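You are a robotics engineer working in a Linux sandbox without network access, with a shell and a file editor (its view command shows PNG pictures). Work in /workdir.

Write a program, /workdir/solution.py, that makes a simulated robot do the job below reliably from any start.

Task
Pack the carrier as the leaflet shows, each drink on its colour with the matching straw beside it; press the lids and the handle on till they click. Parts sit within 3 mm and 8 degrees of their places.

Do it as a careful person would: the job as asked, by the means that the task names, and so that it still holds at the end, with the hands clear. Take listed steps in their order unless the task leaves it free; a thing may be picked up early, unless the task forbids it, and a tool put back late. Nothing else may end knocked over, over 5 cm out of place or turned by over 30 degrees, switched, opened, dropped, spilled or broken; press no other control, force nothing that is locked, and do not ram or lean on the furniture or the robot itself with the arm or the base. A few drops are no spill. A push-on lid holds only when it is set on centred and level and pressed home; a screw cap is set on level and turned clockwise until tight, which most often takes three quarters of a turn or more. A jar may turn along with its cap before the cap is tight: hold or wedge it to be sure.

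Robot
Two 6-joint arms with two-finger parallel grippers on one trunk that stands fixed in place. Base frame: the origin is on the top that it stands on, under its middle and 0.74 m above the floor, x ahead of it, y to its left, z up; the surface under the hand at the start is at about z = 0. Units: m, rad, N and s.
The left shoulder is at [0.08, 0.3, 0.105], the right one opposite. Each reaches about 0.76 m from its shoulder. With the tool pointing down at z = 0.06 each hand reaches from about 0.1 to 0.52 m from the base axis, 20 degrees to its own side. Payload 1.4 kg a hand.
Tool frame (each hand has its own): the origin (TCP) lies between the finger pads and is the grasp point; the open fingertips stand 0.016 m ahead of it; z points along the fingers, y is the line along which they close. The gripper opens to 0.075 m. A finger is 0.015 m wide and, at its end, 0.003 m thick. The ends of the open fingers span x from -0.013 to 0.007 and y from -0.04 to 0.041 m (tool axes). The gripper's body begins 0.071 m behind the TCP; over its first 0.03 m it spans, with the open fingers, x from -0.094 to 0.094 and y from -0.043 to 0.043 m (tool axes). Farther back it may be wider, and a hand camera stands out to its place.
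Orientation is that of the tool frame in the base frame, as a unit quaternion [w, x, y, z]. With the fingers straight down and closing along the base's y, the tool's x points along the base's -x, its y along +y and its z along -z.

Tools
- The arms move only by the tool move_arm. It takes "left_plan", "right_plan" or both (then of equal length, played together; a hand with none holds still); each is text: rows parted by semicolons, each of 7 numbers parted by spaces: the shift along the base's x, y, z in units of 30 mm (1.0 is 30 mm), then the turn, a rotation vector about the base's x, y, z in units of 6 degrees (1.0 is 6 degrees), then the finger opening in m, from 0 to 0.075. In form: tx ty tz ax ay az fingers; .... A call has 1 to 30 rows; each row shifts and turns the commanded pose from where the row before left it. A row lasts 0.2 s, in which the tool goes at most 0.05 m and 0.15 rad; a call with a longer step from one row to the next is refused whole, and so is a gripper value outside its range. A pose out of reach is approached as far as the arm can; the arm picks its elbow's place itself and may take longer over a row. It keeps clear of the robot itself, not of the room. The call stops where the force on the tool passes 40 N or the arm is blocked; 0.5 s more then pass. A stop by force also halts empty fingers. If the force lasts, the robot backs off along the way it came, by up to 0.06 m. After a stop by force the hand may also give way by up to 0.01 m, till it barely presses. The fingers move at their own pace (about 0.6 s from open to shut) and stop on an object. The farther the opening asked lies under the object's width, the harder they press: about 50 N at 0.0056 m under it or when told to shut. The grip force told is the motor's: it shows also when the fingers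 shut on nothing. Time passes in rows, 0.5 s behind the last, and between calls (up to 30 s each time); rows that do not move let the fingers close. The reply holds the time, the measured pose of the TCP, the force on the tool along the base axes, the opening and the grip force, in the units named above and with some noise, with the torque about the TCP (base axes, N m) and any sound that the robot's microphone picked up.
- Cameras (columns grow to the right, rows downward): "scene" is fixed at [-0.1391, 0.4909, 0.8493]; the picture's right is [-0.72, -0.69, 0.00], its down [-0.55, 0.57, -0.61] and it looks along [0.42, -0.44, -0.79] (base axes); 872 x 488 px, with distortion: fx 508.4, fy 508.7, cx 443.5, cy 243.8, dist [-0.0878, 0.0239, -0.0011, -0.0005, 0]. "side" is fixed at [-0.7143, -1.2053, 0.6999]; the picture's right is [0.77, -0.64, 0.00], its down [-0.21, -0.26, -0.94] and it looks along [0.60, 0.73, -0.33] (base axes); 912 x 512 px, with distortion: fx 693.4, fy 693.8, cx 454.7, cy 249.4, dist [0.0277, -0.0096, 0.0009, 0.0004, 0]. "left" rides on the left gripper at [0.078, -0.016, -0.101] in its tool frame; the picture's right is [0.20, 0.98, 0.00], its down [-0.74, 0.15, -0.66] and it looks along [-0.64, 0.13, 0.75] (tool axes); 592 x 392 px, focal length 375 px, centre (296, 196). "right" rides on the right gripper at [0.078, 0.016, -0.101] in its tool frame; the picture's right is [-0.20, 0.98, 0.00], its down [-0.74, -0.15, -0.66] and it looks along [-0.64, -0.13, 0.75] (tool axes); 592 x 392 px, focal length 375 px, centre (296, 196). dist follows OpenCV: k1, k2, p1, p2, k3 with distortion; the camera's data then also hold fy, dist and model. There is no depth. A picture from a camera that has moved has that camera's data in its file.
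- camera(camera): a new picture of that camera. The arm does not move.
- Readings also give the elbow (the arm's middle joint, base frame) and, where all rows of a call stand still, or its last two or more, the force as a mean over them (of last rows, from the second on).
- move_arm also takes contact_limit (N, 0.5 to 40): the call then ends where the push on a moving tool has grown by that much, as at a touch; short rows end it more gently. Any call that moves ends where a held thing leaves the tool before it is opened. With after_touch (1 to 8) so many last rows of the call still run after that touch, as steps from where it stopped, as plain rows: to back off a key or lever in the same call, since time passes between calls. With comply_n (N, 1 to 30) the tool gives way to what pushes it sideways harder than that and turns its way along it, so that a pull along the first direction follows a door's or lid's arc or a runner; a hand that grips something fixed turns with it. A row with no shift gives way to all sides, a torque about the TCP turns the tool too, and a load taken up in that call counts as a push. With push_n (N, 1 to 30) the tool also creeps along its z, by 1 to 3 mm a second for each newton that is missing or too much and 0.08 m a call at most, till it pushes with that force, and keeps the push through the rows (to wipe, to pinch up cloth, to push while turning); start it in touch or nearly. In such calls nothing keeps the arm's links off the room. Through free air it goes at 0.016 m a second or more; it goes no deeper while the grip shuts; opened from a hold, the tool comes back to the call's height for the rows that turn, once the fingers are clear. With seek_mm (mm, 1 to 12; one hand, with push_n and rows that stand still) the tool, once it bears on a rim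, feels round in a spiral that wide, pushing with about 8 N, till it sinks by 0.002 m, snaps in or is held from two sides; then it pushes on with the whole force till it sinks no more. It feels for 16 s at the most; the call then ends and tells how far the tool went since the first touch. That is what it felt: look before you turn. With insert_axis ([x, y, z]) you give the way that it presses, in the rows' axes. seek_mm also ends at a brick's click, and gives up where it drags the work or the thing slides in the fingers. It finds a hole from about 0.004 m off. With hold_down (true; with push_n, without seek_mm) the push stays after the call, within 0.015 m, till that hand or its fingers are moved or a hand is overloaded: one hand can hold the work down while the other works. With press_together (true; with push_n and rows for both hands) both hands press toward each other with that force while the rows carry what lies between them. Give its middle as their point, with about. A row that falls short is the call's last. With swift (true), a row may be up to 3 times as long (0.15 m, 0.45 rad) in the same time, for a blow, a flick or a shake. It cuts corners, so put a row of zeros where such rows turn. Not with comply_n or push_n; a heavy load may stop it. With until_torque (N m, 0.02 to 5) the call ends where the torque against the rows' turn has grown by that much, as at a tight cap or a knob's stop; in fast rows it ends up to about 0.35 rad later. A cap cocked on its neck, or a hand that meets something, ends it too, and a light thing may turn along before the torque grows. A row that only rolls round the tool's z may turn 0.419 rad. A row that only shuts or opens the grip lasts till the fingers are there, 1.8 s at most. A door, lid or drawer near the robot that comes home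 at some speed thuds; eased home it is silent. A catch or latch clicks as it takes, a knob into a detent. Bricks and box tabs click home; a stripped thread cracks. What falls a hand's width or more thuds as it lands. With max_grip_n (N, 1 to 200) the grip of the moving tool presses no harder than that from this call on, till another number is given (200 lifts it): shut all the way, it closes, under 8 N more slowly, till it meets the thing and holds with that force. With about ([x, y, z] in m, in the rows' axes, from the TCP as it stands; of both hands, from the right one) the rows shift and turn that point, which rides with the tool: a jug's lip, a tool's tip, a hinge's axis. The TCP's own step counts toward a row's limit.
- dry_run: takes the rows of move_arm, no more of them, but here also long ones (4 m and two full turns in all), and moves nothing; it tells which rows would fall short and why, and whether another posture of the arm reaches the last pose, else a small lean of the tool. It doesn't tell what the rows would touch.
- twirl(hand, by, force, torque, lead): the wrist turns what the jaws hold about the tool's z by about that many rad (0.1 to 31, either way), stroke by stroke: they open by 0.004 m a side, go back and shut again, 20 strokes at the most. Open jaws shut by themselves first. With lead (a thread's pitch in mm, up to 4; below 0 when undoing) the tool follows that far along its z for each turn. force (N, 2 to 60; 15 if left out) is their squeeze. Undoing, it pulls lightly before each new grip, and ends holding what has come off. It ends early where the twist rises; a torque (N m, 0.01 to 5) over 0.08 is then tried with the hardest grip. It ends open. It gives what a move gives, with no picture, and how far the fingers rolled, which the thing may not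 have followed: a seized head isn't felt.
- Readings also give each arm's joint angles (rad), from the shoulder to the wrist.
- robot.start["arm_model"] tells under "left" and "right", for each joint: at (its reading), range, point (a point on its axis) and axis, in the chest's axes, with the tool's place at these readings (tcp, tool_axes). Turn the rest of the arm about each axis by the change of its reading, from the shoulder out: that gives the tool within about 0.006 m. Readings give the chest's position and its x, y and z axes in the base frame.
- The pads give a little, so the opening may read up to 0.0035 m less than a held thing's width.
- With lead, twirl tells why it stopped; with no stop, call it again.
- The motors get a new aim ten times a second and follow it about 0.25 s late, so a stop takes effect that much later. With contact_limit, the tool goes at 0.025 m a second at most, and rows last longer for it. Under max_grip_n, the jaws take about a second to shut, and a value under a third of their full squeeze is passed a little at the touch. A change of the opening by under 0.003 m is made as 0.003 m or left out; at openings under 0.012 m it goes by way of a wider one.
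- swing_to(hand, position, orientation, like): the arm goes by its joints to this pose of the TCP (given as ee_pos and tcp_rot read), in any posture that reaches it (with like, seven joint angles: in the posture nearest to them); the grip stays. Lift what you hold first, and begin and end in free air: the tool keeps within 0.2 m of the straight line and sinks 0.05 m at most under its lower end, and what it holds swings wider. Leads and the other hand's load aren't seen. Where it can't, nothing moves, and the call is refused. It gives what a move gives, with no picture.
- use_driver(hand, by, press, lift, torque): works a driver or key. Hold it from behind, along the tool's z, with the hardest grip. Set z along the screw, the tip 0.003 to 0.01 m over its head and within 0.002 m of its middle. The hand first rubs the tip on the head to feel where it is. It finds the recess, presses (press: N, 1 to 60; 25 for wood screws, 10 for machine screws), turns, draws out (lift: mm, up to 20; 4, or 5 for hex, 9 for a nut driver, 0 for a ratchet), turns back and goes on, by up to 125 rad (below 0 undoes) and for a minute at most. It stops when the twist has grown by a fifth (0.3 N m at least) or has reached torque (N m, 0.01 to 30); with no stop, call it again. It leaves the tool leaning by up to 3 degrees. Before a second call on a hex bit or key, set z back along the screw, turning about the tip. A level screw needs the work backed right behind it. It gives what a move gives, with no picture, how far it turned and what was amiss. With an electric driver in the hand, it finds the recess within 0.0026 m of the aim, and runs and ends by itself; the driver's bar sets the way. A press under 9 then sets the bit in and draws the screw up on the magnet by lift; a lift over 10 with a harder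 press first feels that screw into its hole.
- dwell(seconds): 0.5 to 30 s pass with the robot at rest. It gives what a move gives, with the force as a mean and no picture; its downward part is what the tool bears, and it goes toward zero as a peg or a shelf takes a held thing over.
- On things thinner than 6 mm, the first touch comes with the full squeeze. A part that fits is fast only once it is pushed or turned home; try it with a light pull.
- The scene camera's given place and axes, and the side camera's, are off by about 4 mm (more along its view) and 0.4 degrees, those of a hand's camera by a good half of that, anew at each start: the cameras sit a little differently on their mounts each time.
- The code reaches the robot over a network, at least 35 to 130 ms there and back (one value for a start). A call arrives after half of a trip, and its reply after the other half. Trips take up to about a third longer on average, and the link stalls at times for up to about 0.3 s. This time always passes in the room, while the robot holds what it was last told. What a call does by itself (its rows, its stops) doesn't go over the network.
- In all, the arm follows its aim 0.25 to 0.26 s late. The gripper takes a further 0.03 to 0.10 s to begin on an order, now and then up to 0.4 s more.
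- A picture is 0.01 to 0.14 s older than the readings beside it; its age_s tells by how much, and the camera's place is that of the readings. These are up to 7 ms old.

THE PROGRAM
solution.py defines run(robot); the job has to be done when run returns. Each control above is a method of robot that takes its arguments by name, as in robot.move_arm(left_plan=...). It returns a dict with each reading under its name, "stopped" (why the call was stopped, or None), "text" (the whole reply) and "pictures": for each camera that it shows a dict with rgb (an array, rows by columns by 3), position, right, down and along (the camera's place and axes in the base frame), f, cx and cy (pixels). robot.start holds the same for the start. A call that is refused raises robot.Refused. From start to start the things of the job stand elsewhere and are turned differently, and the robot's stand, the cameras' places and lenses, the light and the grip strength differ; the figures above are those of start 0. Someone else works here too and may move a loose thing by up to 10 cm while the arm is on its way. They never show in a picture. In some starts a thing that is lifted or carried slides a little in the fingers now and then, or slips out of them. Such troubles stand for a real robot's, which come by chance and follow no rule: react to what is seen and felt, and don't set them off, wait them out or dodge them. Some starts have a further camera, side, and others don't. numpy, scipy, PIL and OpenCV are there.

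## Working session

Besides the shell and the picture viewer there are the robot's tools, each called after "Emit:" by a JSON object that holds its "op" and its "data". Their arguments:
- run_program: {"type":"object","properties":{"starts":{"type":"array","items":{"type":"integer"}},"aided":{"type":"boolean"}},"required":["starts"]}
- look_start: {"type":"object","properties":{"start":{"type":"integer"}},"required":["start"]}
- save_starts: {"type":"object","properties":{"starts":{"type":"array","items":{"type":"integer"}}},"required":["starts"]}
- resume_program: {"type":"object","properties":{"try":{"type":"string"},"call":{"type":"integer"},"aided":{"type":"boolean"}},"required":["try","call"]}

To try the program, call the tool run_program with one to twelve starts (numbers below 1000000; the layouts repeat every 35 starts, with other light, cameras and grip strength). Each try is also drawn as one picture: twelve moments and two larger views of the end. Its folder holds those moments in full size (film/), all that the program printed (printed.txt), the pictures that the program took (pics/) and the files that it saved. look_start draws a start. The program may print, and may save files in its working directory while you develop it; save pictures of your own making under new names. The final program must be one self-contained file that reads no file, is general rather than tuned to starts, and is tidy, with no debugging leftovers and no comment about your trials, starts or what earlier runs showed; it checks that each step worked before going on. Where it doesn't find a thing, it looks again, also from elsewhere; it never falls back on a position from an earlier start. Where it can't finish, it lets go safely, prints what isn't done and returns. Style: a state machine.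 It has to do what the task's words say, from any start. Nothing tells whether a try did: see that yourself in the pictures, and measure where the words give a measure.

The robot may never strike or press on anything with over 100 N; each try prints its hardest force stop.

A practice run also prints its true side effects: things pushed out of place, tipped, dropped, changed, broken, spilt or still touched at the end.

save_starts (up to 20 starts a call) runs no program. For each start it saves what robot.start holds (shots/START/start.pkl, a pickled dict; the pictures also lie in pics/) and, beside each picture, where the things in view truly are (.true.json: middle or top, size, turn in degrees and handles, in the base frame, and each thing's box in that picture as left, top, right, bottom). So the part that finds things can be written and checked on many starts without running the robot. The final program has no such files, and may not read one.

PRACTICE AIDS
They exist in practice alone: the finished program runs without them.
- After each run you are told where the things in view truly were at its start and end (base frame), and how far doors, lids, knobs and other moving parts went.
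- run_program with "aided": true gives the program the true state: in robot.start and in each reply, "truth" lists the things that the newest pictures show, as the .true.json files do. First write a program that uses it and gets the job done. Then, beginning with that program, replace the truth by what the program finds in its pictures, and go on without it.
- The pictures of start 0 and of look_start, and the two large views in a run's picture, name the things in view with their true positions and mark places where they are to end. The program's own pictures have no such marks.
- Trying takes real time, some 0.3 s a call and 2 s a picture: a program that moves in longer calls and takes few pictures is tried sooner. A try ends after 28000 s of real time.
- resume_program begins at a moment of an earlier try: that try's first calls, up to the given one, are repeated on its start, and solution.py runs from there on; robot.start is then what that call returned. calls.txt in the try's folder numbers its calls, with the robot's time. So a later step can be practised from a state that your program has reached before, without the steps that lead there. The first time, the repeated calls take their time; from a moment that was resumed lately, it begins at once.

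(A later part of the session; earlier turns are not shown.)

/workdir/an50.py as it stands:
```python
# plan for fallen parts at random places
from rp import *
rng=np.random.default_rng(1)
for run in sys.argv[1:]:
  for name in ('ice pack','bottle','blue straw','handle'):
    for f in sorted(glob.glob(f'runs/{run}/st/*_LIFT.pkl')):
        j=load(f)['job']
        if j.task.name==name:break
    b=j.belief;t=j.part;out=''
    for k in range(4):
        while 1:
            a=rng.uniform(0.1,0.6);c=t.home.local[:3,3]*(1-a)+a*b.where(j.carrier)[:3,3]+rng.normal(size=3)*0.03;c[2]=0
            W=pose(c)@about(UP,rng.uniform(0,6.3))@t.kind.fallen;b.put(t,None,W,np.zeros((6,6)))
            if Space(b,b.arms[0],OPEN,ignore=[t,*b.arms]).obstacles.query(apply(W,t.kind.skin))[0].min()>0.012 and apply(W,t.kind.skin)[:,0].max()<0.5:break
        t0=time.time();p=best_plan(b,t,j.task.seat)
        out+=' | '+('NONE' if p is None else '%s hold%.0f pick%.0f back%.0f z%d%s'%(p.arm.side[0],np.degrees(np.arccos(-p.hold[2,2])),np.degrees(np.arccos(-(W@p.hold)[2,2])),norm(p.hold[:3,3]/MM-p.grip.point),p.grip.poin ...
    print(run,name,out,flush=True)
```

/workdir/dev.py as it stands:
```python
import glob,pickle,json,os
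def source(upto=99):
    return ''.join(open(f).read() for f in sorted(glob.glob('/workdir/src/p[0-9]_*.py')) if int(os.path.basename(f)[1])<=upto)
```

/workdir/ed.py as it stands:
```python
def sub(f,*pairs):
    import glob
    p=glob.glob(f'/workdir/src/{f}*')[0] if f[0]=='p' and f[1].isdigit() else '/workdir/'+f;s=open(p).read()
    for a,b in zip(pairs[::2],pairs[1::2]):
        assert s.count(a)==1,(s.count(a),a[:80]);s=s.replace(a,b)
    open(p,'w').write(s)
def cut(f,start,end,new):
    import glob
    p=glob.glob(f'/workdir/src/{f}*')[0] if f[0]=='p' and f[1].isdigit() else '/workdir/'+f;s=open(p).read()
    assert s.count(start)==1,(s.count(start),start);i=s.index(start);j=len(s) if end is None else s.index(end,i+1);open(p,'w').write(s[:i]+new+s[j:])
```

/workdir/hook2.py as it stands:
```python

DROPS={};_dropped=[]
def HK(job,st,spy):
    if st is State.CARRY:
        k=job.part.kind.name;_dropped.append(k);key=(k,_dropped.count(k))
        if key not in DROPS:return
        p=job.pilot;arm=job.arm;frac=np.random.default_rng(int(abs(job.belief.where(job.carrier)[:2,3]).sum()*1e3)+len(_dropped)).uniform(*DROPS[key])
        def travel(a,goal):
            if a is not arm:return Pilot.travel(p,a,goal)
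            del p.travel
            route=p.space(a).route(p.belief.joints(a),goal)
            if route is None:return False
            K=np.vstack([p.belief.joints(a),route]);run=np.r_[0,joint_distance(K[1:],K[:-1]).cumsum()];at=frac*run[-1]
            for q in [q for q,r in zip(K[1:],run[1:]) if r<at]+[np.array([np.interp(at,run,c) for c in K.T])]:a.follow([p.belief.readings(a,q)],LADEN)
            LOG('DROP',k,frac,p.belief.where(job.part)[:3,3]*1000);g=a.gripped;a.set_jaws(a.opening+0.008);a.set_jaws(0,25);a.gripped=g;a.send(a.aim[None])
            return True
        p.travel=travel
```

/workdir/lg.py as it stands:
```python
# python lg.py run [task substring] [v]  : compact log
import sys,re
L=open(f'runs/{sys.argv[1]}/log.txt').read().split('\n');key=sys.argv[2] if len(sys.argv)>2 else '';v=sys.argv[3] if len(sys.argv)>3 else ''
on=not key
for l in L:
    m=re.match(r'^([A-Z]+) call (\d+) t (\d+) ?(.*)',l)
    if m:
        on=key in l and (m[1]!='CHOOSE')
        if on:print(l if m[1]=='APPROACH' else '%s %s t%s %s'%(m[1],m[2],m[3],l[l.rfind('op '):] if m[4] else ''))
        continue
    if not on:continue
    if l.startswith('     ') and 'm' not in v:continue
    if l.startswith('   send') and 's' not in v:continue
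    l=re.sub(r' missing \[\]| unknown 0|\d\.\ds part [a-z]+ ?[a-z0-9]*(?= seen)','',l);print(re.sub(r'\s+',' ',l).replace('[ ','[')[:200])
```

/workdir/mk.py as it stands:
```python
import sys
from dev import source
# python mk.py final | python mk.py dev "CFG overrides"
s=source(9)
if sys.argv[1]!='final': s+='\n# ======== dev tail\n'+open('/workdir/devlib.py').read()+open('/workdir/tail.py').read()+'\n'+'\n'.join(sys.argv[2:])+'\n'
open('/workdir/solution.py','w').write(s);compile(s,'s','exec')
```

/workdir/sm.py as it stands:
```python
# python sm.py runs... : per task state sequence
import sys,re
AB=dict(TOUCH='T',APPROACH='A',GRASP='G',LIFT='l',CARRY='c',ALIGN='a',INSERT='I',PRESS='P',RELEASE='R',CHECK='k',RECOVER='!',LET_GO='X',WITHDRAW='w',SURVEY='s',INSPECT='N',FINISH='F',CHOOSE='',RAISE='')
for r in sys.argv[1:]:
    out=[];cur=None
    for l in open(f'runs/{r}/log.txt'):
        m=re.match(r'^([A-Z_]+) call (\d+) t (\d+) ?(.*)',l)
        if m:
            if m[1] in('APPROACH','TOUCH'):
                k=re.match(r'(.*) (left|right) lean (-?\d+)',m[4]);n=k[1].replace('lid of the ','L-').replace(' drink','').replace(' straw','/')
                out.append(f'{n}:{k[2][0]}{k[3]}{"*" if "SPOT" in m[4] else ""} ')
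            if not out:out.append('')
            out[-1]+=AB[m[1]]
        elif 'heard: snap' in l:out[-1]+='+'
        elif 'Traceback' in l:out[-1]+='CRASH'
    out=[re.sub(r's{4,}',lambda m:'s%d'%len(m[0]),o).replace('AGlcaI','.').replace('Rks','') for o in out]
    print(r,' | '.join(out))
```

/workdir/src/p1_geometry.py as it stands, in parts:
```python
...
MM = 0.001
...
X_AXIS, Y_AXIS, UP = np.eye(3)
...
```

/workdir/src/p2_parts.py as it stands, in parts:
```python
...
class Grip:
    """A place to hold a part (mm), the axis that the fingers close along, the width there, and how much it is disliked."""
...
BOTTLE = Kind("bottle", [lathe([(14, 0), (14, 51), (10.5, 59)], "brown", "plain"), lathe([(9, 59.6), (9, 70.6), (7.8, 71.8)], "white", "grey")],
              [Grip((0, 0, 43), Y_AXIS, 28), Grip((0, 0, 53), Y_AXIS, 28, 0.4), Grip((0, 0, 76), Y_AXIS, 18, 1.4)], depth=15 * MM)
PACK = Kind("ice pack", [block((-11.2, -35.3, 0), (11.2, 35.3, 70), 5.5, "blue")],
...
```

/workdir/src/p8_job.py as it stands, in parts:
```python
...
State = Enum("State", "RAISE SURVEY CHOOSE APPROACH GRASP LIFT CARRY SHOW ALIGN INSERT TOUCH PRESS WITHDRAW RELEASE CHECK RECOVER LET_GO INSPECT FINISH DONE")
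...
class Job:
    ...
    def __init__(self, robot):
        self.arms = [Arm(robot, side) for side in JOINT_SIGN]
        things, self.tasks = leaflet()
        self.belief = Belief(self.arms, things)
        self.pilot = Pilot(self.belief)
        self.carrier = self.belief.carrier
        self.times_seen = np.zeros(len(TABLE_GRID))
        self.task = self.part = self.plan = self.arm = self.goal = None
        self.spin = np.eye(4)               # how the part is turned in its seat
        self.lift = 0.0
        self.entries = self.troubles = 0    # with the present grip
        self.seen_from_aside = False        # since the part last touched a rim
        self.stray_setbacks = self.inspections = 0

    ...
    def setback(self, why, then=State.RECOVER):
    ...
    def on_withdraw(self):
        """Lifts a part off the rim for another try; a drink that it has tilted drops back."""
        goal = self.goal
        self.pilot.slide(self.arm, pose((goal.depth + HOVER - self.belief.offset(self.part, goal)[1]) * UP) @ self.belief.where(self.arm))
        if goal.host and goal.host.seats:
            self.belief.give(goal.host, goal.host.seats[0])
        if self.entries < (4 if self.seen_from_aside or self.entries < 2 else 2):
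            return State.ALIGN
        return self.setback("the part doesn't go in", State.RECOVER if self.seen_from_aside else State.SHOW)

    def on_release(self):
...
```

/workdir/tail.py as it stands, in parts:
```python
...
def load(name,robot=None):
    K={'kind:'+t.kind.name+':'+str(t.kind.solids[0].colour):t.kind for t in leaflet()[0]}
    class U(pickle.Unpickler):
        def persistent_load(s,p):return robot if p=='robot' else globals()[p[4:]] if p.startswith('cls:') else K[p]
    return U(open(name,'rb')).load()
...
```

```bash
cd /workdir && cat > e13.py <<'EOF'
from ed import *
sub('p8','''        if self.entries < (4 if self.seen_from_aside or self.entries < 2 else 2):
            return State.ALIGN
        return self.setback("the part doesn't go in", State.RECOVER if self.seen_from_aside else State.SHOW)
''','''        if self.entries >= 2 and not self.seen_from_aside:
            return self.setback("the part doesn't go in, and the other hand can't see it there", State.SHOW)
        return State.ALIGN if self.entries < 4 else self.setback("the part doesn't go in")
''','''        self.seen_from_aside = False        # since the part last touched a rim
''','''        self.seen_from_aside = False
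''')
sub('p2','''Grip((0, 0, 76), Y_AXIS, 18, 1.4)], depth=15 * MM)''','''Grip((0, 0, 76), Y_AXIS, 18, 1.4), Grip((0, 0, 66), Y_AXIS, 18, 3.0)],
              depth=15 * MM)''')
EOF
python e13.py; (OMP_NUM_THREADS=1 timeout 550 python an50.py 019_start35 019_start41 > o1.txt 2>&1 &) ; OMP_NUM_THREADS=1 timeout 550 python an50.py 019_start38 019_start44 > o2.txt 2>&1; sleep 5; cat o1.txt o2.txt
```

```text
019_start35 ice pack  | NONE 2s | NONE 2s | NONE 2s | NONE 2s
019_start35 bottle  | NONE 18s | l hold60 pick30 back11 z53 SPOT 12s | l hold45 pick45 back11 z43 SPOT 13s | NONE 16s
019_start35 blue straw  | r hold90 pick0 back14 z115 2s | NONE 9s | r hold75 pick15 back14 z100 SPOT 9s | r hold60 pick30 back13 z135 4s
019_start35 handle  | r hold90 pick45 back14 z134 SPOT 5s | l hold90 pick23 back11 z134 SPOT 5s | l hold90 pick38 back14 z134 SPOT 5s | l hold90 pick38 back13 z134 SPOT 5s
019_start41 ice pack  | l hold45 pick45 back14 z45 SPOT 2s | l hold45 pick45 back14 z45 SPOT 2s | l hold60 pick30 back13 z45 SPOT 2s | NONE 2s
019_start41 bottle  | l hold60 pick30 back11 z53 SPOT 12s | l hold60 pick30 back13 z53 SPOT 12s | l hold60 pick30 back13 z76 SPOT 14s | l hold45 pick45 back14 z43 SPOT 10s
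019_start38 ice pack  | NONE 2s | NONE 2s | NONE 2s | NONE 2s
019_start38 bottle  | NONE 10s | NONE 8s | l hold60 pick30 back13 z76 SPOT 9s | NONE 10s
019_start38 blue straw  | NONE 5s | NONE 5s | r hold60 pick30 back14 z70 2s | NONE 8s
019_start38 handle  | r hold90 pick0 back11 z134 SPOT 5s | r hold90 pick0 back11 z134 SPOT 4s | r hold90 pick0 back11 z134 SPOT 4s | l hold90 pick0 back11 z134 SPOT 5s
019_start44 ice pack  | NONE 2s | l hold45 pick45 back14 z45 SPOT 2s | l hold53 pick38 back13 z45 SPOT 2s | NONE 3s
019_start44 bottle  | NONE 8s | NONE 10s | l hold68 pick27 back14 z76 SPOT 9s | l hold60 pick30 back13 z53 SPOT 11s
019_start44 blue straw  | r hold75 pick15 back14 z100 3s | r hold60 pick30 back13 z135 5s | l hold60 pick30 back14 z115 5s | r hold75 pick15 back14 z100 3s
019_start44 handle  | r hold90 pick15 back11 z134 SPOT 6s | r hold90 pick15 back11 z134 SPOT 6s | r hold90 pick15 back11 z134 SPOT 6s | r hold90 pick7 back11 z134 SPOT 6s
```

```bash
cd /workdir && cat > e14.py <<'EOF'
from ed import *
sub('p2','''Grip((0, 0, 76), Y_AXIS, 18, 1.4), Grip((0, 0, 66), Y_AXIS, 18, 3.0)],
              depth=15 * MM)''','''Grip((0, 0, 76), Y_AXIS, 18, 1.4)], depth=15 * MM)''')
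EOF
python e14.py; python mk.py dev "MAX_REC=25" "$(cat hook2.py)" "DROPS={('lid',1):(0.05,0.3),('lid',3):(0.3,0.6),('bottle',1):(0.05,0.5),('straw',2):(0.1,0.5),('handle',1):(0.1,0.4)}" HOOK=HK
```

```text
(no output)
```

Emit:
{"op": "run_program", "data": {"starts": [0,4,6,9], "aided": true}}

```text
start 0: the program ran to its end; ended at 1603 s after 817 calls; force stops 0; side effects: none; picture: runs/020_start0/film.png
truly, at the start (base frame, m): cup carrier middle [0.349, 0.055, 0.022], turned 165.0 degrees; jelly drink middle [0.212, 0.292, 0.046], turned -87.0 degrees; wide straw middle [0.471, -0.284, 0.078], turned -89.0 degrees; jelly drink middle [0.291, 0.411, 0.046], turned -87.0 degrees; wide straw middle [0.471, -0.194, 0.078], turned -89.0 degrees; jelly drink middle [0.297, 0.296, 0.046], turned -87.0 degrees; wide straw middle [0.471, -0.328, 0.078], turned -89.0 degrees; jelly drink middle [0.206, 0.407, 0.046], turned -87.0 degrees; wide straw middle [0.471, -0.239, 0.078], turned -90.0 degrees; tall ice pack middle [0.386, 0.415, 0.038], turned -87.0 degrees; syrup bottle middle [0.391, 0.3, 0.039], turned -87.0 degrees; drink lid middle [0.266, -0.208, 0.014], turned -90.0 degrees; drink lid middle [0.267, -0.295, 0.014], turned -90.0 degrees; drink lid middle [0.361, -0.207, 0.014], turned -89.0 degrees; drink lid middle [0.361, -0.295, 0.014], turned -90.0 degrees; carrier handle middle [0.382, -0.379, 0.074], turned -90.0 degrees
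truly, at the end (base frame, m): cup carrier middle [0.349, 0.055, 0.022], turned 165.0 degrees; jelly drink middle [0.396, -0.002, 0.05], turned -178.0 degrees; wide straw middle [0.51, -0.134, 0.006], turned -175.0 degrees; jelly drink middle [0.278, 0.029, 0.05], turned -163.0 degrees; wide straw middle [0.471, -0.194, 0.078], turned -89.0 degrees; jelly drink middle [0.419, 0.082, 0.05], turned -117.0 degrees; wide straw middle [0.474, 0.09, 0.082], turned -45.0 degrees; jelly drink middle [0.3, 0.111, 0.05], turned -148.0 degrees; wide straw middle [0.472, -0.239, 0.078], turned -90.0 degrees; tall ice pack middle [0.348, 0.054, 0.042], turned 165.0 degrees; syrup bottle middle [0.323, 0.175, 0.014], turned -117.0 degrees; drink lid middle [0.419, 0.082, 0.097], turned -47.0 degrees; drink lid middle [0.396, -0.002, 0.097], turned -59.0 degrees; drink lid middle [0.379, -0.184, 0.021], turned -77.0 degrees; drink lid middle [0.384, -0.071, 0.015], turned 86.0 degrees; carrier handle middle [0.383, -0.38, 0.074], turned -90.0 degrees
lid of the yellow drink: the part has left the fingers
lid of the yellow drink: the part isn't where it was
lid of the pink drink: the part has left the fingers
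lid of the pink drink: the part isn't where it was
bottle: the part has left the fingers
bottle: the left arm fell short
bottle: the left arm fell short
bottle: the left arm fell short
bottle: the left arm fell short
bottle: the fingers closed to 25 mm
bottle: the left arm fell short
bottle: the left arm fell short
bottle: the left arm fell short
bottle: the left arm fell short
bottle: the left arm fell short
pink straw: the part has left the fingers
lid of the blue drink: the part isn't where it was
lid of the blue drink: the part isn't where it was
lid of the blue drink: the part isn't where it was
lid of the green drink: the part isn't where it was
lid of the green drink: the part isn't where it was
lid of the green drink: the part isn't where it was
lid of the blue drink: the part isn't where it was
lid of the blue drink: the part isn't where it was
lid of the blue drink: the part isn't where it was
lid of the green drink: the part isn't where it was
not done: lid of the green drink
not done: lid of the blue drink
not done: bottle
not done: green straw
not done: blue straw
not done: pink straw
not done: handle
done 8 calls 817 looks 252

start 4: the program ran to its end; ended at 2026 s after 938 calls; force stops 0; side effects: none; picture: runs/020_start4/film.png
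truly, at the start (base frame, m): cup carrier middle [0.363, 0.083, 0.022], turned -96.0 degrees; jelly drink middle [0.249, 0.346, 0.046], turned -86.0 degrees; wide straw middle [0.47, -0.235, 0.078], turned -90.0 degrees; jelly drink middle [0.325, 0.466, 0.046], turned -86.0 degrees; wide straw middle [0.47, -0.145, 0.078], turned -90.0 degrees; jelly drink middle [0.333, 0.352, 0.046], turned -86.0 degrees; wide straw middle [0.47, -0.28, 0.078], turned -90.0 degrees; jelly drink middle [0.24, 0.46, 0.046], turned -86.0 degrees; wide straw middle [0.47, -0.19, 0.078], turned -90.0 degrees; tall ice pack middle [0.42, 0.473, 0.038], turned -86.0 degrees; syrup bottle middle [0.428, 0.358, 0.039], turned -86.0 degrees; drink lid middle [0.265, -0.157, 0.014], turned -90.0 degrees; drink lid middle [0.265, -0.245, 0.014], turned -90.0 degrees; drink lid middle [0.36, -0.157, 0.014], turned -90.0 degrees; drink lid middle [0.36, -0.245, 0.014], turned -90.0 degrees; carrier handle middle [0.38, -0.33, 0.074], turned -90.0 degrees
truly, at the end (base frame, m): cup carrier middle [0.363, 0.083, 0.022], turned -96.0 degrees; jelly drink middle [0.411, 0.14, 0.05], turned -119.0 degrees; wide straw middle [0.441, 0.186, 0.082], turned -36.0 degrees; jelly drink middle [0.4, 0.017, 0.05], turned -148.0 degrees; wide straw middle [0.443, -0.227, 0.009], turned -17.0 degrees; jelly drink middle [0.326, 0.148, 0.05], turned -136.0 degrees; wide straw middle [0.309, 0.199, 0.082], turned 8.0 degrees; jelly drink middle [0.314, 0.028, 0.05], turned 175.0 degrees; wide straw middle [0.286, -0.021, 0.082], turned -52.0 degrees; tall ice pack middle [0.364, 0.083, 0.042], turned -95.0 degrees; syrup bottle middle [0.487, 0.153, 0.014], turned -22.0 degrees; drink lid middle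 [0.411, 0.14, 0.097], turned -21.0 degrees; drink lid middle [0.4, 0.017, 0.097], turned -77.0 degrees; drink lid middle [0.326, 0.148, 0.097], turned -63.0 degrees; drink lid middle [0.382, -0.067, 0.022], turned 98.0 degrees; carrier handle middle [0.363, 0.083, 0.078], turned -95.0 degrees
lid of the pink drink: the part has left the fingers
lid of the green drink: the part has left the fingers
bottle: the part has left the fingers
bottle: no grip reaches both the part and its seat
bottle: no grip reaches both the part and its seat
bottle: no grip reaches both the part and its seat
bottle: no grip reaches both the part and its seat
bottle: no grip reaches both the part and its seat
bottle: no grip reaches both the part and its seat
bottle: no grip reaches both the part and its seat
bottle: no grip reaches both the part and its seat
bottle: no grip reaches both the part and its seat
green straw: the part has left the fingers
lid of the yellow drink: set down, to be taken up another way
green straw: no grip reaches both the part and its seat
green straw: no grip reaches both the part and its seat
green straw: no grip reaches both the part and its seat
green straw: no grip reaches both the part and its seat
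green straw: no grip reaches both the part and its seat
green straw: no grip reaches both the part and its seat
green straw: no grip reaches both the part and its seat
green straw: no grip reaches both the part and its seat
green straw: no grip reaches both the part and its seat
handle: the part has left the fingers
handle: no grip reaches both the part and its seat
handle: no grip reaches both the part and its seat
handle: no grip reaches both the part and its seat
handle: no grip reaches both the part and its seat
handle: set down, to be taken up another way
not done: lid of the blue drink
not done: bottle
not done: green straw
done 12 calls 938 looks 320

start 6: the program ran to its end; ended at 1956 s after 1040 calls; force stops 0; side effects: none; picture: runs/020_start6/film.png
truly, at the start (base frame, m): cup carrier middle [0.352, -0.038, 0.022], turned -93.0 degrees; jelly drink middle [0.23, 0.217, 0.046], turned -94.0 degrees; wide straw middle [0.47, -0.335, 0.078], turned -90.0 degrees; jelly drink middle [0.323, 0.326, 0.046], turned -94.0 degrees; wide straw middle [0.47, -0.245, 0.078], turned -90.0 degrees; jelly drink middle [0.315, 0.211, 0.046], turned -94.0 degrees; wide straw middle [0.47, -0.38, 0.078], turned -90.0 degrees; jelly drink middle [0.238, 0.332, 0.046], turned -94.0 degrees; wide straw middle [0.47, -0.29, 0.078], turned -90.0 degrees; tall ice pack middle [0.418, 0.319, 0.038], turned -94.0 degrees; syrup bottle middle [0.41, 0.204, 0.039], turned -94.0 degrees; drink lid middle [0.265, -0.257, 0.014], turned -90.0 degrees; drink lid middle [0.265, -0.345, 0.014], turned -90.0 degrees; drink lid middle [0.36, -0.257, 0.014], turned -90.0 degrees; drink lid middle [0.36, -0.345, 0.014], turned -90.0 degrees; carrier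 handle middle [0.38, -0.43, 0.074], turned -90.0 degrees
truly, at the end (base frame, m): cup carrier middle [0.352, -0.038, 0.022], turned -93.0 degrees; jelly drink middle [0.399, 0.022, 0.05], turned -112.0 degrees; wide straw middle [0.425, 0.07, 0.082], turned -48.0 degrees; jelly drink middle [0.391, -0.1, 0.05], turned -144.0 degrees; wide straw middle [0.443, -0.326, 0.009], turned -12.0 degrees; jelly drink middle [0.314, 0.025, 0.05], turned -112.0 degrees; wide straw middle [0.293, 0.077, 0.082], turned -18.0 degrees; jelly drink middle [0.306, -0.095, 0.05], turned 173.0 degrees; wide straw middle [0.28, -0.145, 0.082], turned -110.0 degrees; tall ice pack middle [0.353, -0.039, 0.042], turned -94.0 degrees; syrup bottle middle [0.481, 0.119, 0.021], turned -140.0 degrees; drink lid middle [0.399, 0.022, 0.097], turned -33.0 degrees; drink lid middle [0.266, -0.345, 0.014], turned -90.0 degrees; drink lid middle [0.391, -0.1, 0.097], turned -168.0 degrees; drink lid middle [0.356, -0.318, 0.014], turned 65.0 degrees; carrier handle middle [0.205, -0.464, 0.02], turned 54.0 degrees
lid of the pink drink: the part has left the fingers
lid of the pink drink: the part isn't where it was
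lid of the green drink: the part has left the fingers
lid of the yellow drink: the part isn't where it was
lid of the yellow drink: the part isn't where it was
lid of the yellow drink: the part isn't where it was
lid of the blue drink: the part isn't where it was
lid of the blue drink: the fingers closed to 0 mm
lid of the blue drink: the fingers closed to 0 mm
lid of the yellow drink: the fingers closed to 0 mm
lid of the yellow drink: the fingers closed to 0 mm
lid of the yellow drink: the fingers closed to 0 mm
lid of the blue drink: the fingers closed to 0 mm
lid of the blue drink: the fingers closed to 0 mm
lid of the blue drink: the fingers closed to 0 mm
lid of the yellow drink: the part isn't where it was
lid of the yellow drink: the fingers closed to 0 mm
lid of the yellow drink: the part isn't where it was
lid of the blue drink: the fingers closed to 0 mm
lid of the blue drink: the fingers closed to 0 mm
lid of the blue drink: the fingers closed to 0 mm
lid of the yellow drink: the fingers closed to 0 mm
lid of the blue drink: the part isn't where it was
bottle: the part has left the fingers
bottle: no grip reaches both the part and its seat
bottle: no grip reaches both the part and its seat
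bottle: no grip reaches both the part and its seat
bottle: no grip reaches both the part and its seat
bottle: no grip reaches both the part and its seat
bottle: no grip reaches both the part and its seat
bottle: no grip reaches both the part and its seat
bottle: no grip reaches both the part and its seat
bottle: no grip reaches both the part and its seat
green straw: the part has left the fingers
green straw: no grip reaches both the part and its seat
green straw: no grip reaches both the part and its seat
green straw: no grip reaches both the part and its seat
green straw: no grip reaches both the part and its seat
green straw: no grip reaches both the part and its seat
green straw: no grip reaches both the part and its seat
green straw: no grip reaches both the part and its seat
green straw: no grip reaches both the part and its seat
green straw: no grip reaches both the part and its seat
handle: the part has left the fingers
not done: lid of the blue drink
not done: lid of the yellow drink
not done: bottle
not done: green straw
not done: handle
done 10 calls 1040 looks 343

start 9: the program ran to its end; ended at 1466 s after 801 calls; force stops 0; side effects: none; picture: runs/020_start9/film.png
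truly, at the start (base frame, m): cup carrier middle [0.366, 0.069, 0.022], turned -79.0 degrees; jelly drink middle [0.247, 0.36, 0.046], turned -90.0 degrees; wide straw middle [0.47, -0.235, 0.078], turned -90.0 degrees; jelly drink middle [0.333, 0.475, 0.046], turned -90.0 degrees; wide straw middle [0.47, -0.145, 0.078], turned -90.0 degrees; jelly drink middle [0.332, 0.36, 0.046], turned -90.0 degrees; wide straw middle [0.47, -0.28, 0.078], turned -90.0 degrees; jelly drink middle [0.248, 0.475, 0.046], turned -90.0 degrees; wide straw middle [0.47, -0.19, 0.078], turned -90.0 degrees; tall ice pack middle [0.428, 0.474, 0.038], turned -90.0 degrees; syrup bottle middle [0.427, 0.359, 0.039], turned -90.0 degrees; drink lid middle [0.265, -0.157, 0.014], turned -90.0 degrees; drink lid middle [0.265, -0.245, 0.014], turned -90.0 degrees; drink lid middle [0.36, -0.157, 0.014], turned -90.0 degrees; drink lid middle [0.36, -0.245, 0.014], turned -90.0 degrees; carrier handle middle [0.38, -0.33, 0.074], turned -90.0 degrees
truly, at the end (base frame, m): cup carrier middle [0.366, 0.069, 0.022], turned -79.0 degrees; jelly drink middle [0.395, 0.138, 0.05], turned -139.0 degrees; wide straw middle [0.488, -0.194, 0.009], turned -180.0 degrees; jelly drink middle [0.418, 0.018, 0.05], turned -155.0 degrees; wide straw middle [0.452, -0.028, 0.082], turned -49.0 degrees; jelly drink middle [0.311, 0.122, 0.05], turned -169.0 degrees; wide straw middle [0.281, 0.165, 0.082], turned 26.0 degrees; jelly drink middle [0.334, 0.001, 0.05], turned 160.0 degrees; wide straw middle [0.322, -0.053, 0.082], turned -34.0 degrees; tall ice pack middle [0.365, 0.07, 0.042], turned -79.0 degrees; syrup bottle middle [0.386, -0.035, 0.043], turned 88.0 degrees; drink lid middle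 [0.395, 0.138, 0.097], turned -3.0 degrees; drink lid middle [0.311, 0.122, 0.097], turned -22.0 degrees; drink lid middle [0.374, -0.133, 0.021], turned -86.0 degrees; drink lid middle [0.334, 0.001, 0.097], turned -55.0 degrees; carrier handle middle [0.366, 0.069, 0.078], turned -79.0 degrees
lid of the green drink: the part has left the fingers
lid of the green drink: the part isn't where it was
lid of the green drink: the left arm fell short
lid of the pink drink: the part isn't where it was
lid of the blue drink: the part has left the fingers
lid of the blue drink: the carrier isn't where it was
bottle: the part has left the fingers
bottle: set down, to be taken up another way
pink straw: the part has left the fingers
pink straw: no grip reaches both the part and its seat
pink straw: no grip reaches both the part and its seat
pink straw: no grip reaches both the part and its seat
pink straw: no grip reaches both the part and its seat
pink straw: no grip reaches both the part and its seat
pink straw: no grip reaches both the part and its seat
pink straw: no grip reaches both the part and its seat
pink straw: no grip reaches both the part and its seat
pink straw: no grip reaches both the part and its seat
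handle: the part has left the fingers
handle: set down, to be taken up another way
not done: lid of the green drink
not done: pink straw
done 13 calls 801 looks 229
```

```bash
cd /workdir; python sm.py $(ls runs | grep ^020_); grep -h -A0 "DROP" runs/020_*/log.txt; ls runs/020_start0 runs/020_start0/film; cat mont.py
```

```text
020_start0 s15 | yellow:l15 . | pink:l22 . | blue:l7 . | green:l7 . | L-yellow:r30 AGlc!s19 | L-yellow:r30 A!s41 | L-yellow:r30 .P+ | L-pink:r15 AGlc!s4 | L-pink:l45 A!s41 | L-pink:r15 .P+ | ice pack:l22 . | bottle:l7 AGlc!sss | bottle:l-45* A!s | bottle:l-45* A!s | bottle:l-45* A!s | bottle:l-45* A!s | bottle:r68* AG!ss | bottle:l-45* A!!!!!s | yellow/:r45 . | pink/:r22 AGlc!sss | L-blue:r22 A!ss | L-blue:r22 A!ss | L-blue:r22 A!ss | L-green:r15 A!s4 | L-green:r15 A!ss | L-green:r15 A!s4 | L-blue:r38 A!s | L-blue:r22 A!sss | L-blue:r22 A!s22 | L-green:r30 A
020_start4 s13 | pink:l15 . | green:l15 . | yellow:l7 . | blue:l15 . | L-pink:l30 AGlc!s41 | L-pink:l15 .P+ | L-green:r22 AGlc!s46 | L-green:r22 .waIP+ | ice pack:l22 . | bottle:l15 AGlc!s21 | pink/:r53 . | green/:r-15 AGlc!sss | L-yellow:r-0* . | L-yellow:l15 .P+5 | yellow/:r38 . | blue/:r15 .15 | handle:r45 AGlc!s60 | handle:l-180* . | handle:l22 .P+NF
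020_start6 s8 | pink:l15 . | green:l30 . | yellow:l7 . | blue:l22 . | L-pink:r22 AGlc!s41 | L-pink:r22 A!s | L-pink:r22 .P+ | L-green:r15 AGlc!s29 | L-green:r15 .P+ | L-yellow:r15 A!s7 | L-yellow:r15 A!sss | L-yellow:r15 A!sss | L-blue:r15 A!s6 | L-blue:r15 AG!ss | L-blue:r15 AG!ss | L-yellow:r15 AG!ss | L-yellow:r22 AG!ss | L-yellow:r22 AG!ss | L-blue:r22 AG!ss | L-blue:r15 AG!s10 | L-blue:r15 AG!s6 | L-yellow:r30 A!sss | L-yellow:r15 AG!sss | L-yellow:r38 A!sss | L-blue:r15 AG!ss | L-blue:r22 AG!ss | L-blue:r22 AG!s4 | L-yellow:r15 AG!sss | L-blue:r30 A!s20 | ice pack:l22 . | bottle:l30 AGlc!s40 | pink/:r38 .waIss | green/:r-15 AGlc!s7 | yellow/:r22 . | blue/:r15 .17 | handle:r30 AGlc
020_start9 s10 | green:l15 . | pink:l7 . | blue:l7 . | yellow:l-0 . | L-green:r22 AGlc!sss | L-green:r22 A!s29!s12 | L-pink:l22 A!s | L-pink:l15 .P+ | L-blue:r15 AGlc!sss | L-blue:l15 AGlcsscaIP+ | L-yellow:r22 .waIP+ | bottle:l15 AGlc!s4 | bottle:l-45* . | bottle:r-7 . | ice pack:l15 . | green/:r30 . | pink/:r53 AGlc!s10 | blue/:r15 . | yellow/:r30 .15 | handle:r30 AGlc!s5 | handle:l-180* . | handle:l22 .P+NF
DROP lid 0.12980678437339394 [ 385.1 -171.    76.6]
--
DROP lid 0.5104680861715882 [ 412.9 -152.3  140.1]
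--
DROP bottle 0.39619948754800166 [387.9 151.8 142. ]
--
DROP straw 0.48112359868088994 [ 538.1 -165.8  132.3]
--
DROP lid 0.2618237100652708 [ 414.  -107.6  110.9]
--
DROP lid 0.5632099858711346 [424.3 -94.3 120.3]
--
DROP bottle 0.45152037651607035 [479.2 105.1 138. ]
--
DROP straw 0.3117663648160046 [ 441.4 -125.8   75.8]
--
DROP handle 0.33940665872737175 [ 438.7 -159.3  107.1]
--
DROP lid 0.2233452250732667 [ 398.3 -188.2   96.3]
--
DROP lid 0.5662940373422285 [ 372.4 -208.3  128.1]
--
DROP bottle 0.12196653523288271 [448.3 157.8  61.1]
--
DROP straw 0.22410051991533175 [ 453.5 -235.7   63.3]
--
DROP handle 0.11386614339046625 [ 414.3 -373.1   73. ]
--
DROP lid 0.24087842646197527 [ 369.7 -122.6   72.2]
--
DROP lid 0.5915234298298386 [363.3 -77.4 126.2]
--
DROP bottle 0.14227873619323989 [481.5 313.9  61.5]
--
DROP straw 0.3556743071863592 [ 567.  -144.9  145.8]
--
DROP handle 0.24770791744969758 [ 381.8 -296.9  152.6]
runs/020_start0:
calls.pkl
calls.txt
film
film.png
log.txt
ov
pics
printed.txt
solution.py
st

runs/020_start0/film:
00_0s.png
01_58s.png
02_98s.png
03_159s.png
04_227s.png
05_371s.png
06_517s.png
07_760s.png
08_895s.png
09_1120s.png
10_1310s.png
11_1603s.png
import sys, cv2, numpy as np
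def mont(files, out, cols=2, scale=1.0, labels=None):
    ims=[]
    for i,f in enumerate(files):
        im=cv2.imread(f) if isinstance(f,str) else f
        if scale!=1: im=cv2.resize(im,None,fx=scale,fy=scale,interpolation=cv2.INTER_AREA if scale<1 else cv2.INTER_CUBIC)
        im=im.copy()
        cv2.putText(im,labels[i] if labels else (f[-34:] if isinstance(f,str) else str(i)),(4,14),cv2.FONT_HERSHEY_SIMPLEX,0.45,(0,255,255),1)
        ims.append(im)
    h=max(i.shape[0] for i in ims); w=max(i.shape[1] for i in ims)
    rows=(len(ims)+cols-1)//cols
    M=np.zeros((rows*h,cols*w,3),np.uint8)
    for k,im in enumerate(ims):
        M[(k//cols)*h:(k//cols)*h+im.shape[0],(k%cols)*w:(k%cols)*w+im.shape[1]]=im
    cv2.imwrite(out,M)
if __name__=='__main__':
    mont(sys.argv[4:],sys.argv[1],int(sys.argv[2]),float(sys.argv[3]))
```

View /workdir/runs/020_start0/film.png

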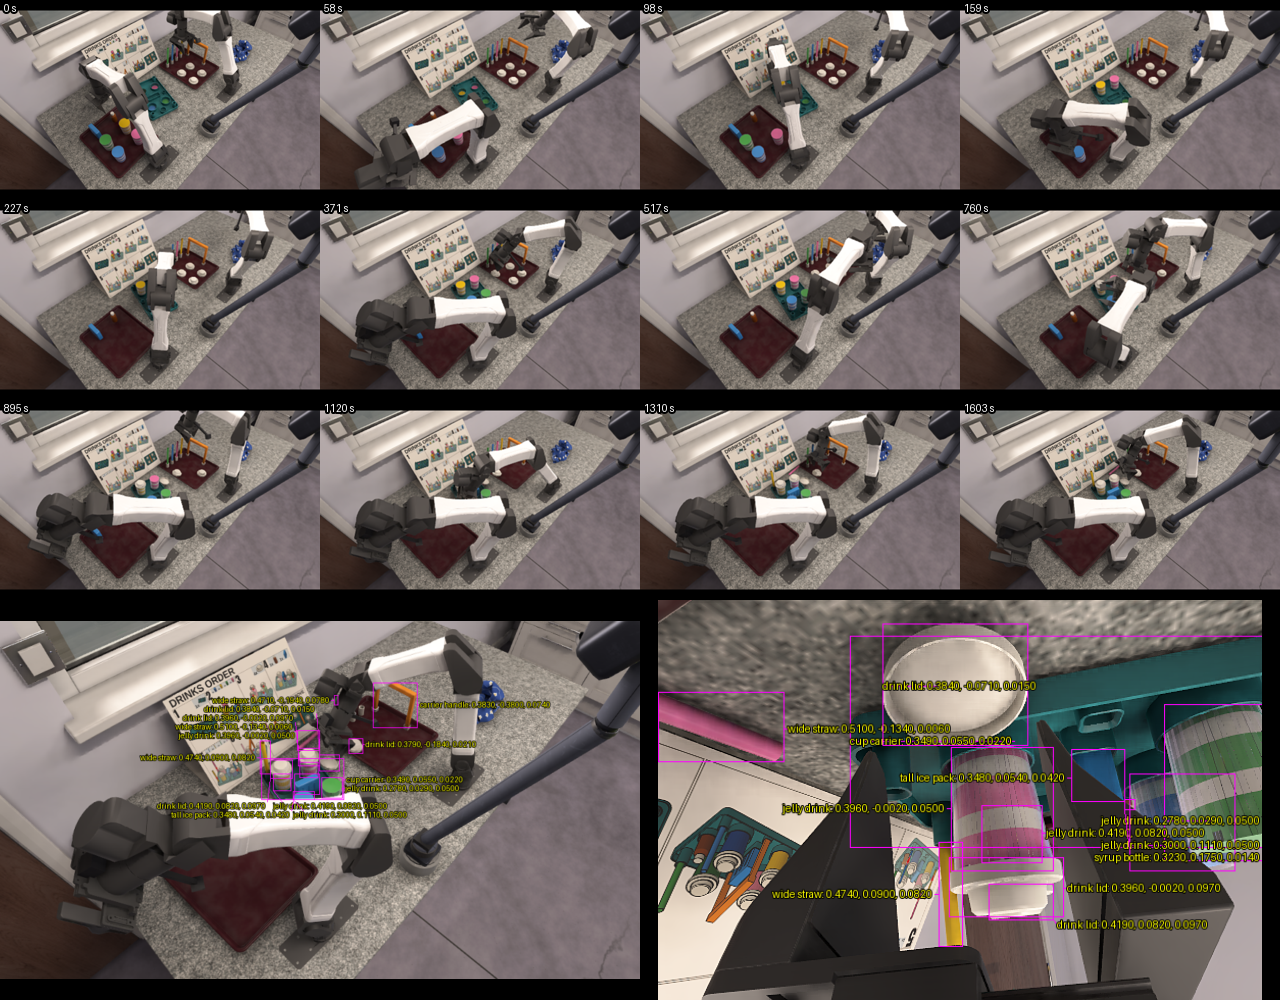

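```bash
cd /workdir && cat > an56.py <<'EOF'
from rp import *
for run in sys.argv[1:]:
    seen={}
    for f in sorted(glob.glob(f'runs/{run}/st/look*.pkl')):
        for x in load(f)['truth']:
            if x.get('tilt',0)>6 and x['centre'][2]<0.05:
                k=(x['name'],tuple(np.round(np.array(x['centre'])*200).astype(int)*5),x['tilt']);seen.setdefault(k,[]).append(int(f[-7:-4]))
    print(run)
    for k,v in seen.items():print('  ',k[0],[int(a) for a in k[1]],k[2],len(v),v[:12])
EOF
OMP_NUM_THREADS=1 timeout 550 python an56.py $(ls runs | grep ^020_)
```

```text
020_start0
   drink lid [380, -175, 25] 19 71 [51, 52, 53, 54, 55, 56, 57, 58, 59, 60, 61, 62]
   drink lid [380, -185, 20] 15 131 [122, 123, 124, 125, 126, 127, 128, 129, 130, 131, 132, 133]
   drink lid [385, -70, 15] 169 131 [122, 123, 124, 125, 126, 127, 128, 129, 130, 131, 132, 133]
   syrup bottle [305, 185, 15] 90 5 [186, 187, 188, 189, 190]
   syrup bottle [325, 175, 15] 90 62 [191, 192, 193, 194, 195, 196, 197, 198, 199, 200, 201, 202]
   wide straw [510, -135, 5] 90 48 [205, 206, 207, 208, 209, 210, 211, 212, 213, 214, 215, 216]
020_start4
   drink lid [400, -120, 25] 20 52 [49, 50, 51, 52, 53, 54, 55, 56, 57, 58, 59, 60]
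   drink lid [400, -130, 20] 16 84 [101, 102, 103, 104, 105, 106, 107, 108, 109, 110, 111, 112]
   drink lid [380, -65, 20] 135 56 [101, 102, 103, 104, 105, 106, 107, 108, 109, 110, 111, 112]
   drink lid [380, -65, 20] 136 159 [157, 158, 159, 160, 161, 162, 163, 164, 165, 166, 167, 168]
   syrup bottle [485, 155, 15] 90 150 [171, 172, 173, 174, 175, 176, 177, 178, 179, 180, 181, 182]
   drink lid [405, -130, 20] 16 10 [185, 186, 187, 188, 189, 190, 191, 192, 193, 194]
   wide straw [445, -225, 10] 90 126 [195, 196, 197, 198, 199, 200, 201, 202, 203, 204, 205, 206]
   carrier handle [465, -80, 35] 89 58 [245, 246, 247, 248, 249, 250, 251, 252, 253, 254, 255, 256]
   drink lid [380, -65, 20] 137 5 [316, 317, 318, 319, 320]
020_start6
   drink lid [390, -195, 30] 8 84 [44, 45, 46, 47, 48, 49, 50, 51, 52, 53, 54, 55]
   drink lid [360, -285, 15] 180 106 [97, 98, 99, 100, 101, 102, 103, 104, 105, 106, 107, 108]
   drink lid [355, -285, 15] 180 16 [156, 157, 158, 159, 160, 161, 162, 163, 164, 165, 166, 167]
   drink lid [360, -325, 15] 180 6 [219, 220, 221, 222, 223, 224]
   drink lid [355, -315, 15] 180 85 [225, 226, 227, 228, 229, 230, 231, 232, 233, 234, 235, 236]
   syrup bottle [480, 120, 20] 112 84 [260, 261, 262, 263, 264, 265, 266, 267, 268, 269, 270, 271]
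   wide straw [445, -325, 10] 90 34 [310, 311, 312, 313, 314, 315, 316, 317, 318, 319, 320, 321]
   drink lid [355, -320, 15] 180 34 [310, 311, 312, 313, 314, 315, 316, 317, 318, 319, 320, 321]
020_start9
   drink lid [375, -130, 20] 16 60 [46, 47, 48, 49, 50, 51, 52, 53, 54, 55, 56, 57]
   drink lid [370, -135, 20] 15 99 [106, 107, 108, 109, 110, 111, 112, 113, 114, 115, 116, 117]
   syrup bottle [400, 320, 15] 90 6 [130, 131, 132, 133, 134, 135]
   syrup bottle [400, 320, 40] 90 1 [136]
   wide straw [485, -195, 10] 90 10 [170, 171, 172, 173, 174, 175, 176, 177, 178, 179]
   wide straw [490, -195, 10] 90 50 [180, 181, 182, 183, 184, 185, 186, 187, 188, 189, 190, 191]
   drink lid [375, -135, 20] 15 25 [205, 206, 207, 208, 209, 210, 211, 212, 213, 214, 215, 216]
   carrier handle [410, -240, 30] 89 7 [205, 206, 207, 208, 209, 210, 211]
```

```bash
cd /workdir && python lg.py 017_start31 "ice pack" s | sed -n 3,16p; python lg.py 019_start47 "blue drink left" s | sed -n 3,14p;  python lg.py 015_start11 "yellow drink left" s | sed -n 3,16p; python lg.py 016_start10 "blue drink left" s | sed -n 1,16p
```

```text
 look 76 left seen 1 true [396. 590. 38.] tilt 0 yaw -100.0 err-vs-host [3.1 0.4 0.7]
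GRASP 252 t397 op 41.8
 look 77 left seen 1 true [396. 590. 38.] tilt 0 yaw -100.0 err-vs-host [3.1 0.5 0.6]
 settle 3 steps [1.6 -1.4 -0.8] [-0.5 -0. 0.5] -> [-0.4 -0.9 -0.6] [-0.3 0.3 0.2] 1.1
LIFT 257 t402 op 21.6
 send 7 tcp [404.9 588. 86.7] lag [-1.1 -22. -19.3 2.4 -11. 5.8] F [-0.9 -0.4 -3.1] op 21.2
 SHIFT ice pack held [0.4 -4.3 -19.9] [-1.2 -0.2 0.4]
 look 78 left seen 1 true [396. 589. 41.] tilt 0 yaw -99.0 err-vs-host [5.3 -0.1 -0.3] | off [-57.3 -394.1 -2.5] tilt 0.8 doubt [0.8 2. 1.5]
CARRY 259 t405 op 21.2
ALIGN 262 t416 op 21.2
 look 79 left seen 1 true [323. 198. 73.] tilt 1 yaw 178.0 err-vs-host [-0.2 -0.8 0.1] | off [2.3 0.7 29.9] tilt 0.3 doubt [0.5 1.4 1.1]
 look 80 left seen 1 true [325. 198. 64.] tilt 1 yaw 178.0 err-vs-host [0. -1. 0.3] | off [-0.8 1. 21.1] tilt 1.2 doubt [0.4 1.2 0.9]
 look 81 right seen 1 true [325. 198. 64.] tilt 1 yaw 178.0 err-vs-host [-0.1 -0.3 0.9] | off [-0.7 0.2 21.7] tilt 1.2 doubt [0.3 0.5 0.3]
 settle 6 steps [1.2 -0.3 0.3] [-0.5 -0.3 0.1] -> [-0.1 0. -2.1] [-0.2 0.6 0.5] 1.2
 look 34 left seen 1 true [209. 545. 46.] tilt 0 yaw -72.0 err-vs-host [-0.9 0.6 0.7]
GRASP 108 t164 op 71.5
 look 35 left seen 1 true [209. 545. 46.] tilt 0 yaw -72.0 err-vs-host [-0.8 0.7 0.7]
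 settle 3 steps [-1.6 -0.8 -2.4] [-0.8 0.5 0.7] -> [1.2 0.7 1.1] [0.1 -0.3 0. ] 1.2
LIFT 113 t168 op 51.7
 send 9 tcp [219.2 545.9 117.1] lag [-3.8 -19.5 -23. 9.1 7. -5.2] F [-0.4 -0.1 -4.5] op 52.5
 SHIFT blue drink held [0.4 0.4 -20.5] [-0.2 0.1 0. ]
 look 36 left seen 1 true [209. 546. 65.] tilt 1 yaw -74.0 err-vs-host [-1.9 0.2 2.1] | off [31.1 -311.8 15.9] tilt 0.5 doubt [0.9 1.2 1.4]
CARRY 115 t171 op 52.5
ALIGN 117 t177 op 52.5
 look 37 left seen 1 true [263. 239. 100.] tilt 0 yaw -145.0 err-vs-host [-1. -0.5 2.1] | off [-1.2 -1.3 50.9] tilt 0.3 doubt [0.5 0.8 1.1]
 look 38 left seen 1 true [262. 238. 73.] tilt 2 yaw -145.0 err-vs-host [-0.4 -0.1 2.1] | off [-2. -0.1 23.9] tilt 1.9 doubt [0.4 0.6 0.9]
 look 13 left seen 1 true [286. 481. 46.] tilt 0 yaw -100.0 err-vs-host [0.1 2.3 0.3]
GRASP 33 t70 op 71.9
 look 14 left seen 1 true [286. 481. 46.] tilt 0 yaw -100.0 err-vs-host [0.2 2.4 0.3]
 settle 0 steps [0.4 -0.7 0.2] [-0.2 0.1 -0.3] -> [0.4 -0.7 0.2] [-0.2 0.1 -0.3] 0.9
LIFT 35 t73 op 51.7
 send 7 tcp [285.1 482.3 93.2] lag [1.4 -28.1 -22.7 14.9 -8.3 -7.1] F [-0.3 -0.2 -4.6] op 51.7
 look 15 left seen 1 true [284. 480. 66.] tilt 1 yaw -100.0 err-vs-host [0.4 2.6 0.6] | off [164.6 -242.3 15.4] tilt 0.8 doubt [1.2 1.1 0.8]
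CARRY 37 t75 op 51.7
ALIGN 39 t81 op 53.0
 SHIFT yellow drink held [-1. -2.2 -20.5] [-0.5 0.4 -0. ]
 look 16 left seen 1 true [390. 222. 69.] tilt 2 yaw -160.0 err-vs-host [-0.8 -0.6 4.7] | off [3.3 -13.4 22.5] tilt 2.4 doubt [0.7 0.8 1.3]
 look 17 left seen 1 true [393. 209. 69.] tilt 0 yaw -161.0 err-vs-host [-1.4 0.8 4. ] | off [-2.1 -0.7 21.8] tilt 0.9 doubt [0.6 0.6 1. ]
 settle 3 steps [-0.7 -0.7 2.2] [0. -0.3 0.1] -> [-0. 0.6 0.7] [0.2 -0.4 0.3] 0.8
INSERT 45 t85 op 53.0
APPROACH call 104 t 170 blue drink left lean 7 grip (0, 0, 72)  op 63.7
 look 34 left seen 1 true [187. 603. 46.] tilt 0 yaw -87.0 err-vs-host [0.9 1. 0.6]
 look 35 left seen 1 true [187. 603. 46.] tilt 0 yaw -87.0 err-vs-host [1. 1.1 0.7]
GRASP 110 t179 op 71.8
 look 36 left seen 1 true [187. 603. 46.] tilt 0 yaw -87.0 err-vs-host [1.1 1.1 0.7]
 settle 1 steps [0.1 -0.7 -1.7] [-0.6 0. 0.1] -> [0.5 -0.2 -0.9] [-0.4 0. 0. ] 0.8
LIFT 113 t182 op 51.6
 send 7 tcp [192.2 605.4 97.9] lag [-2.9 -24.9 -17.7 6.5 -5. -6.1] F [0.8 2. -2.8] op 52.6
 SHIFT blue drink held [-2.2 1.2 -17.4] [1.2 1.1 0. ]
 look 37 left seen 1 true [185. 603. 51.] tilt 2 yaw -92.0 err-vs-host [1.5 0.5 1.9] | off [-422.8 -156.3 1.7] tilt 1.6 doubt [0.8 1.1 1.4]
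CARRY 115 t185 op 52.6
ALIGN 118 t195 op 52.5
 SHIFT yellow straw table [-8.9 2.4 0.5] [-0.7 1.3 0. ]
 look 38 left seen 1 true [298. 171. 81.] tilt 1 yaw -173.0 err-vs-host [0.1 -0.6 1.7] | off [-3.1 0. 31.5] tilt 0.7 doubt [0.5 0.7 1.1]
 look 39 left seen 1 true [298. 169. 72.] tilt 2 yaw -173.0 err-vs-host [0.2 0.1 1.3] | off [-1.2 1.1 22.1] tilt 1.4 doubt [0.4 0.6 0.9]
 settle 3 steps [0.6 -2.1 1.9] [-0.4 -0. 0.1] -> [0.6 0.4 -0.7] [0.1 0.5 -0.6] 1.0
```

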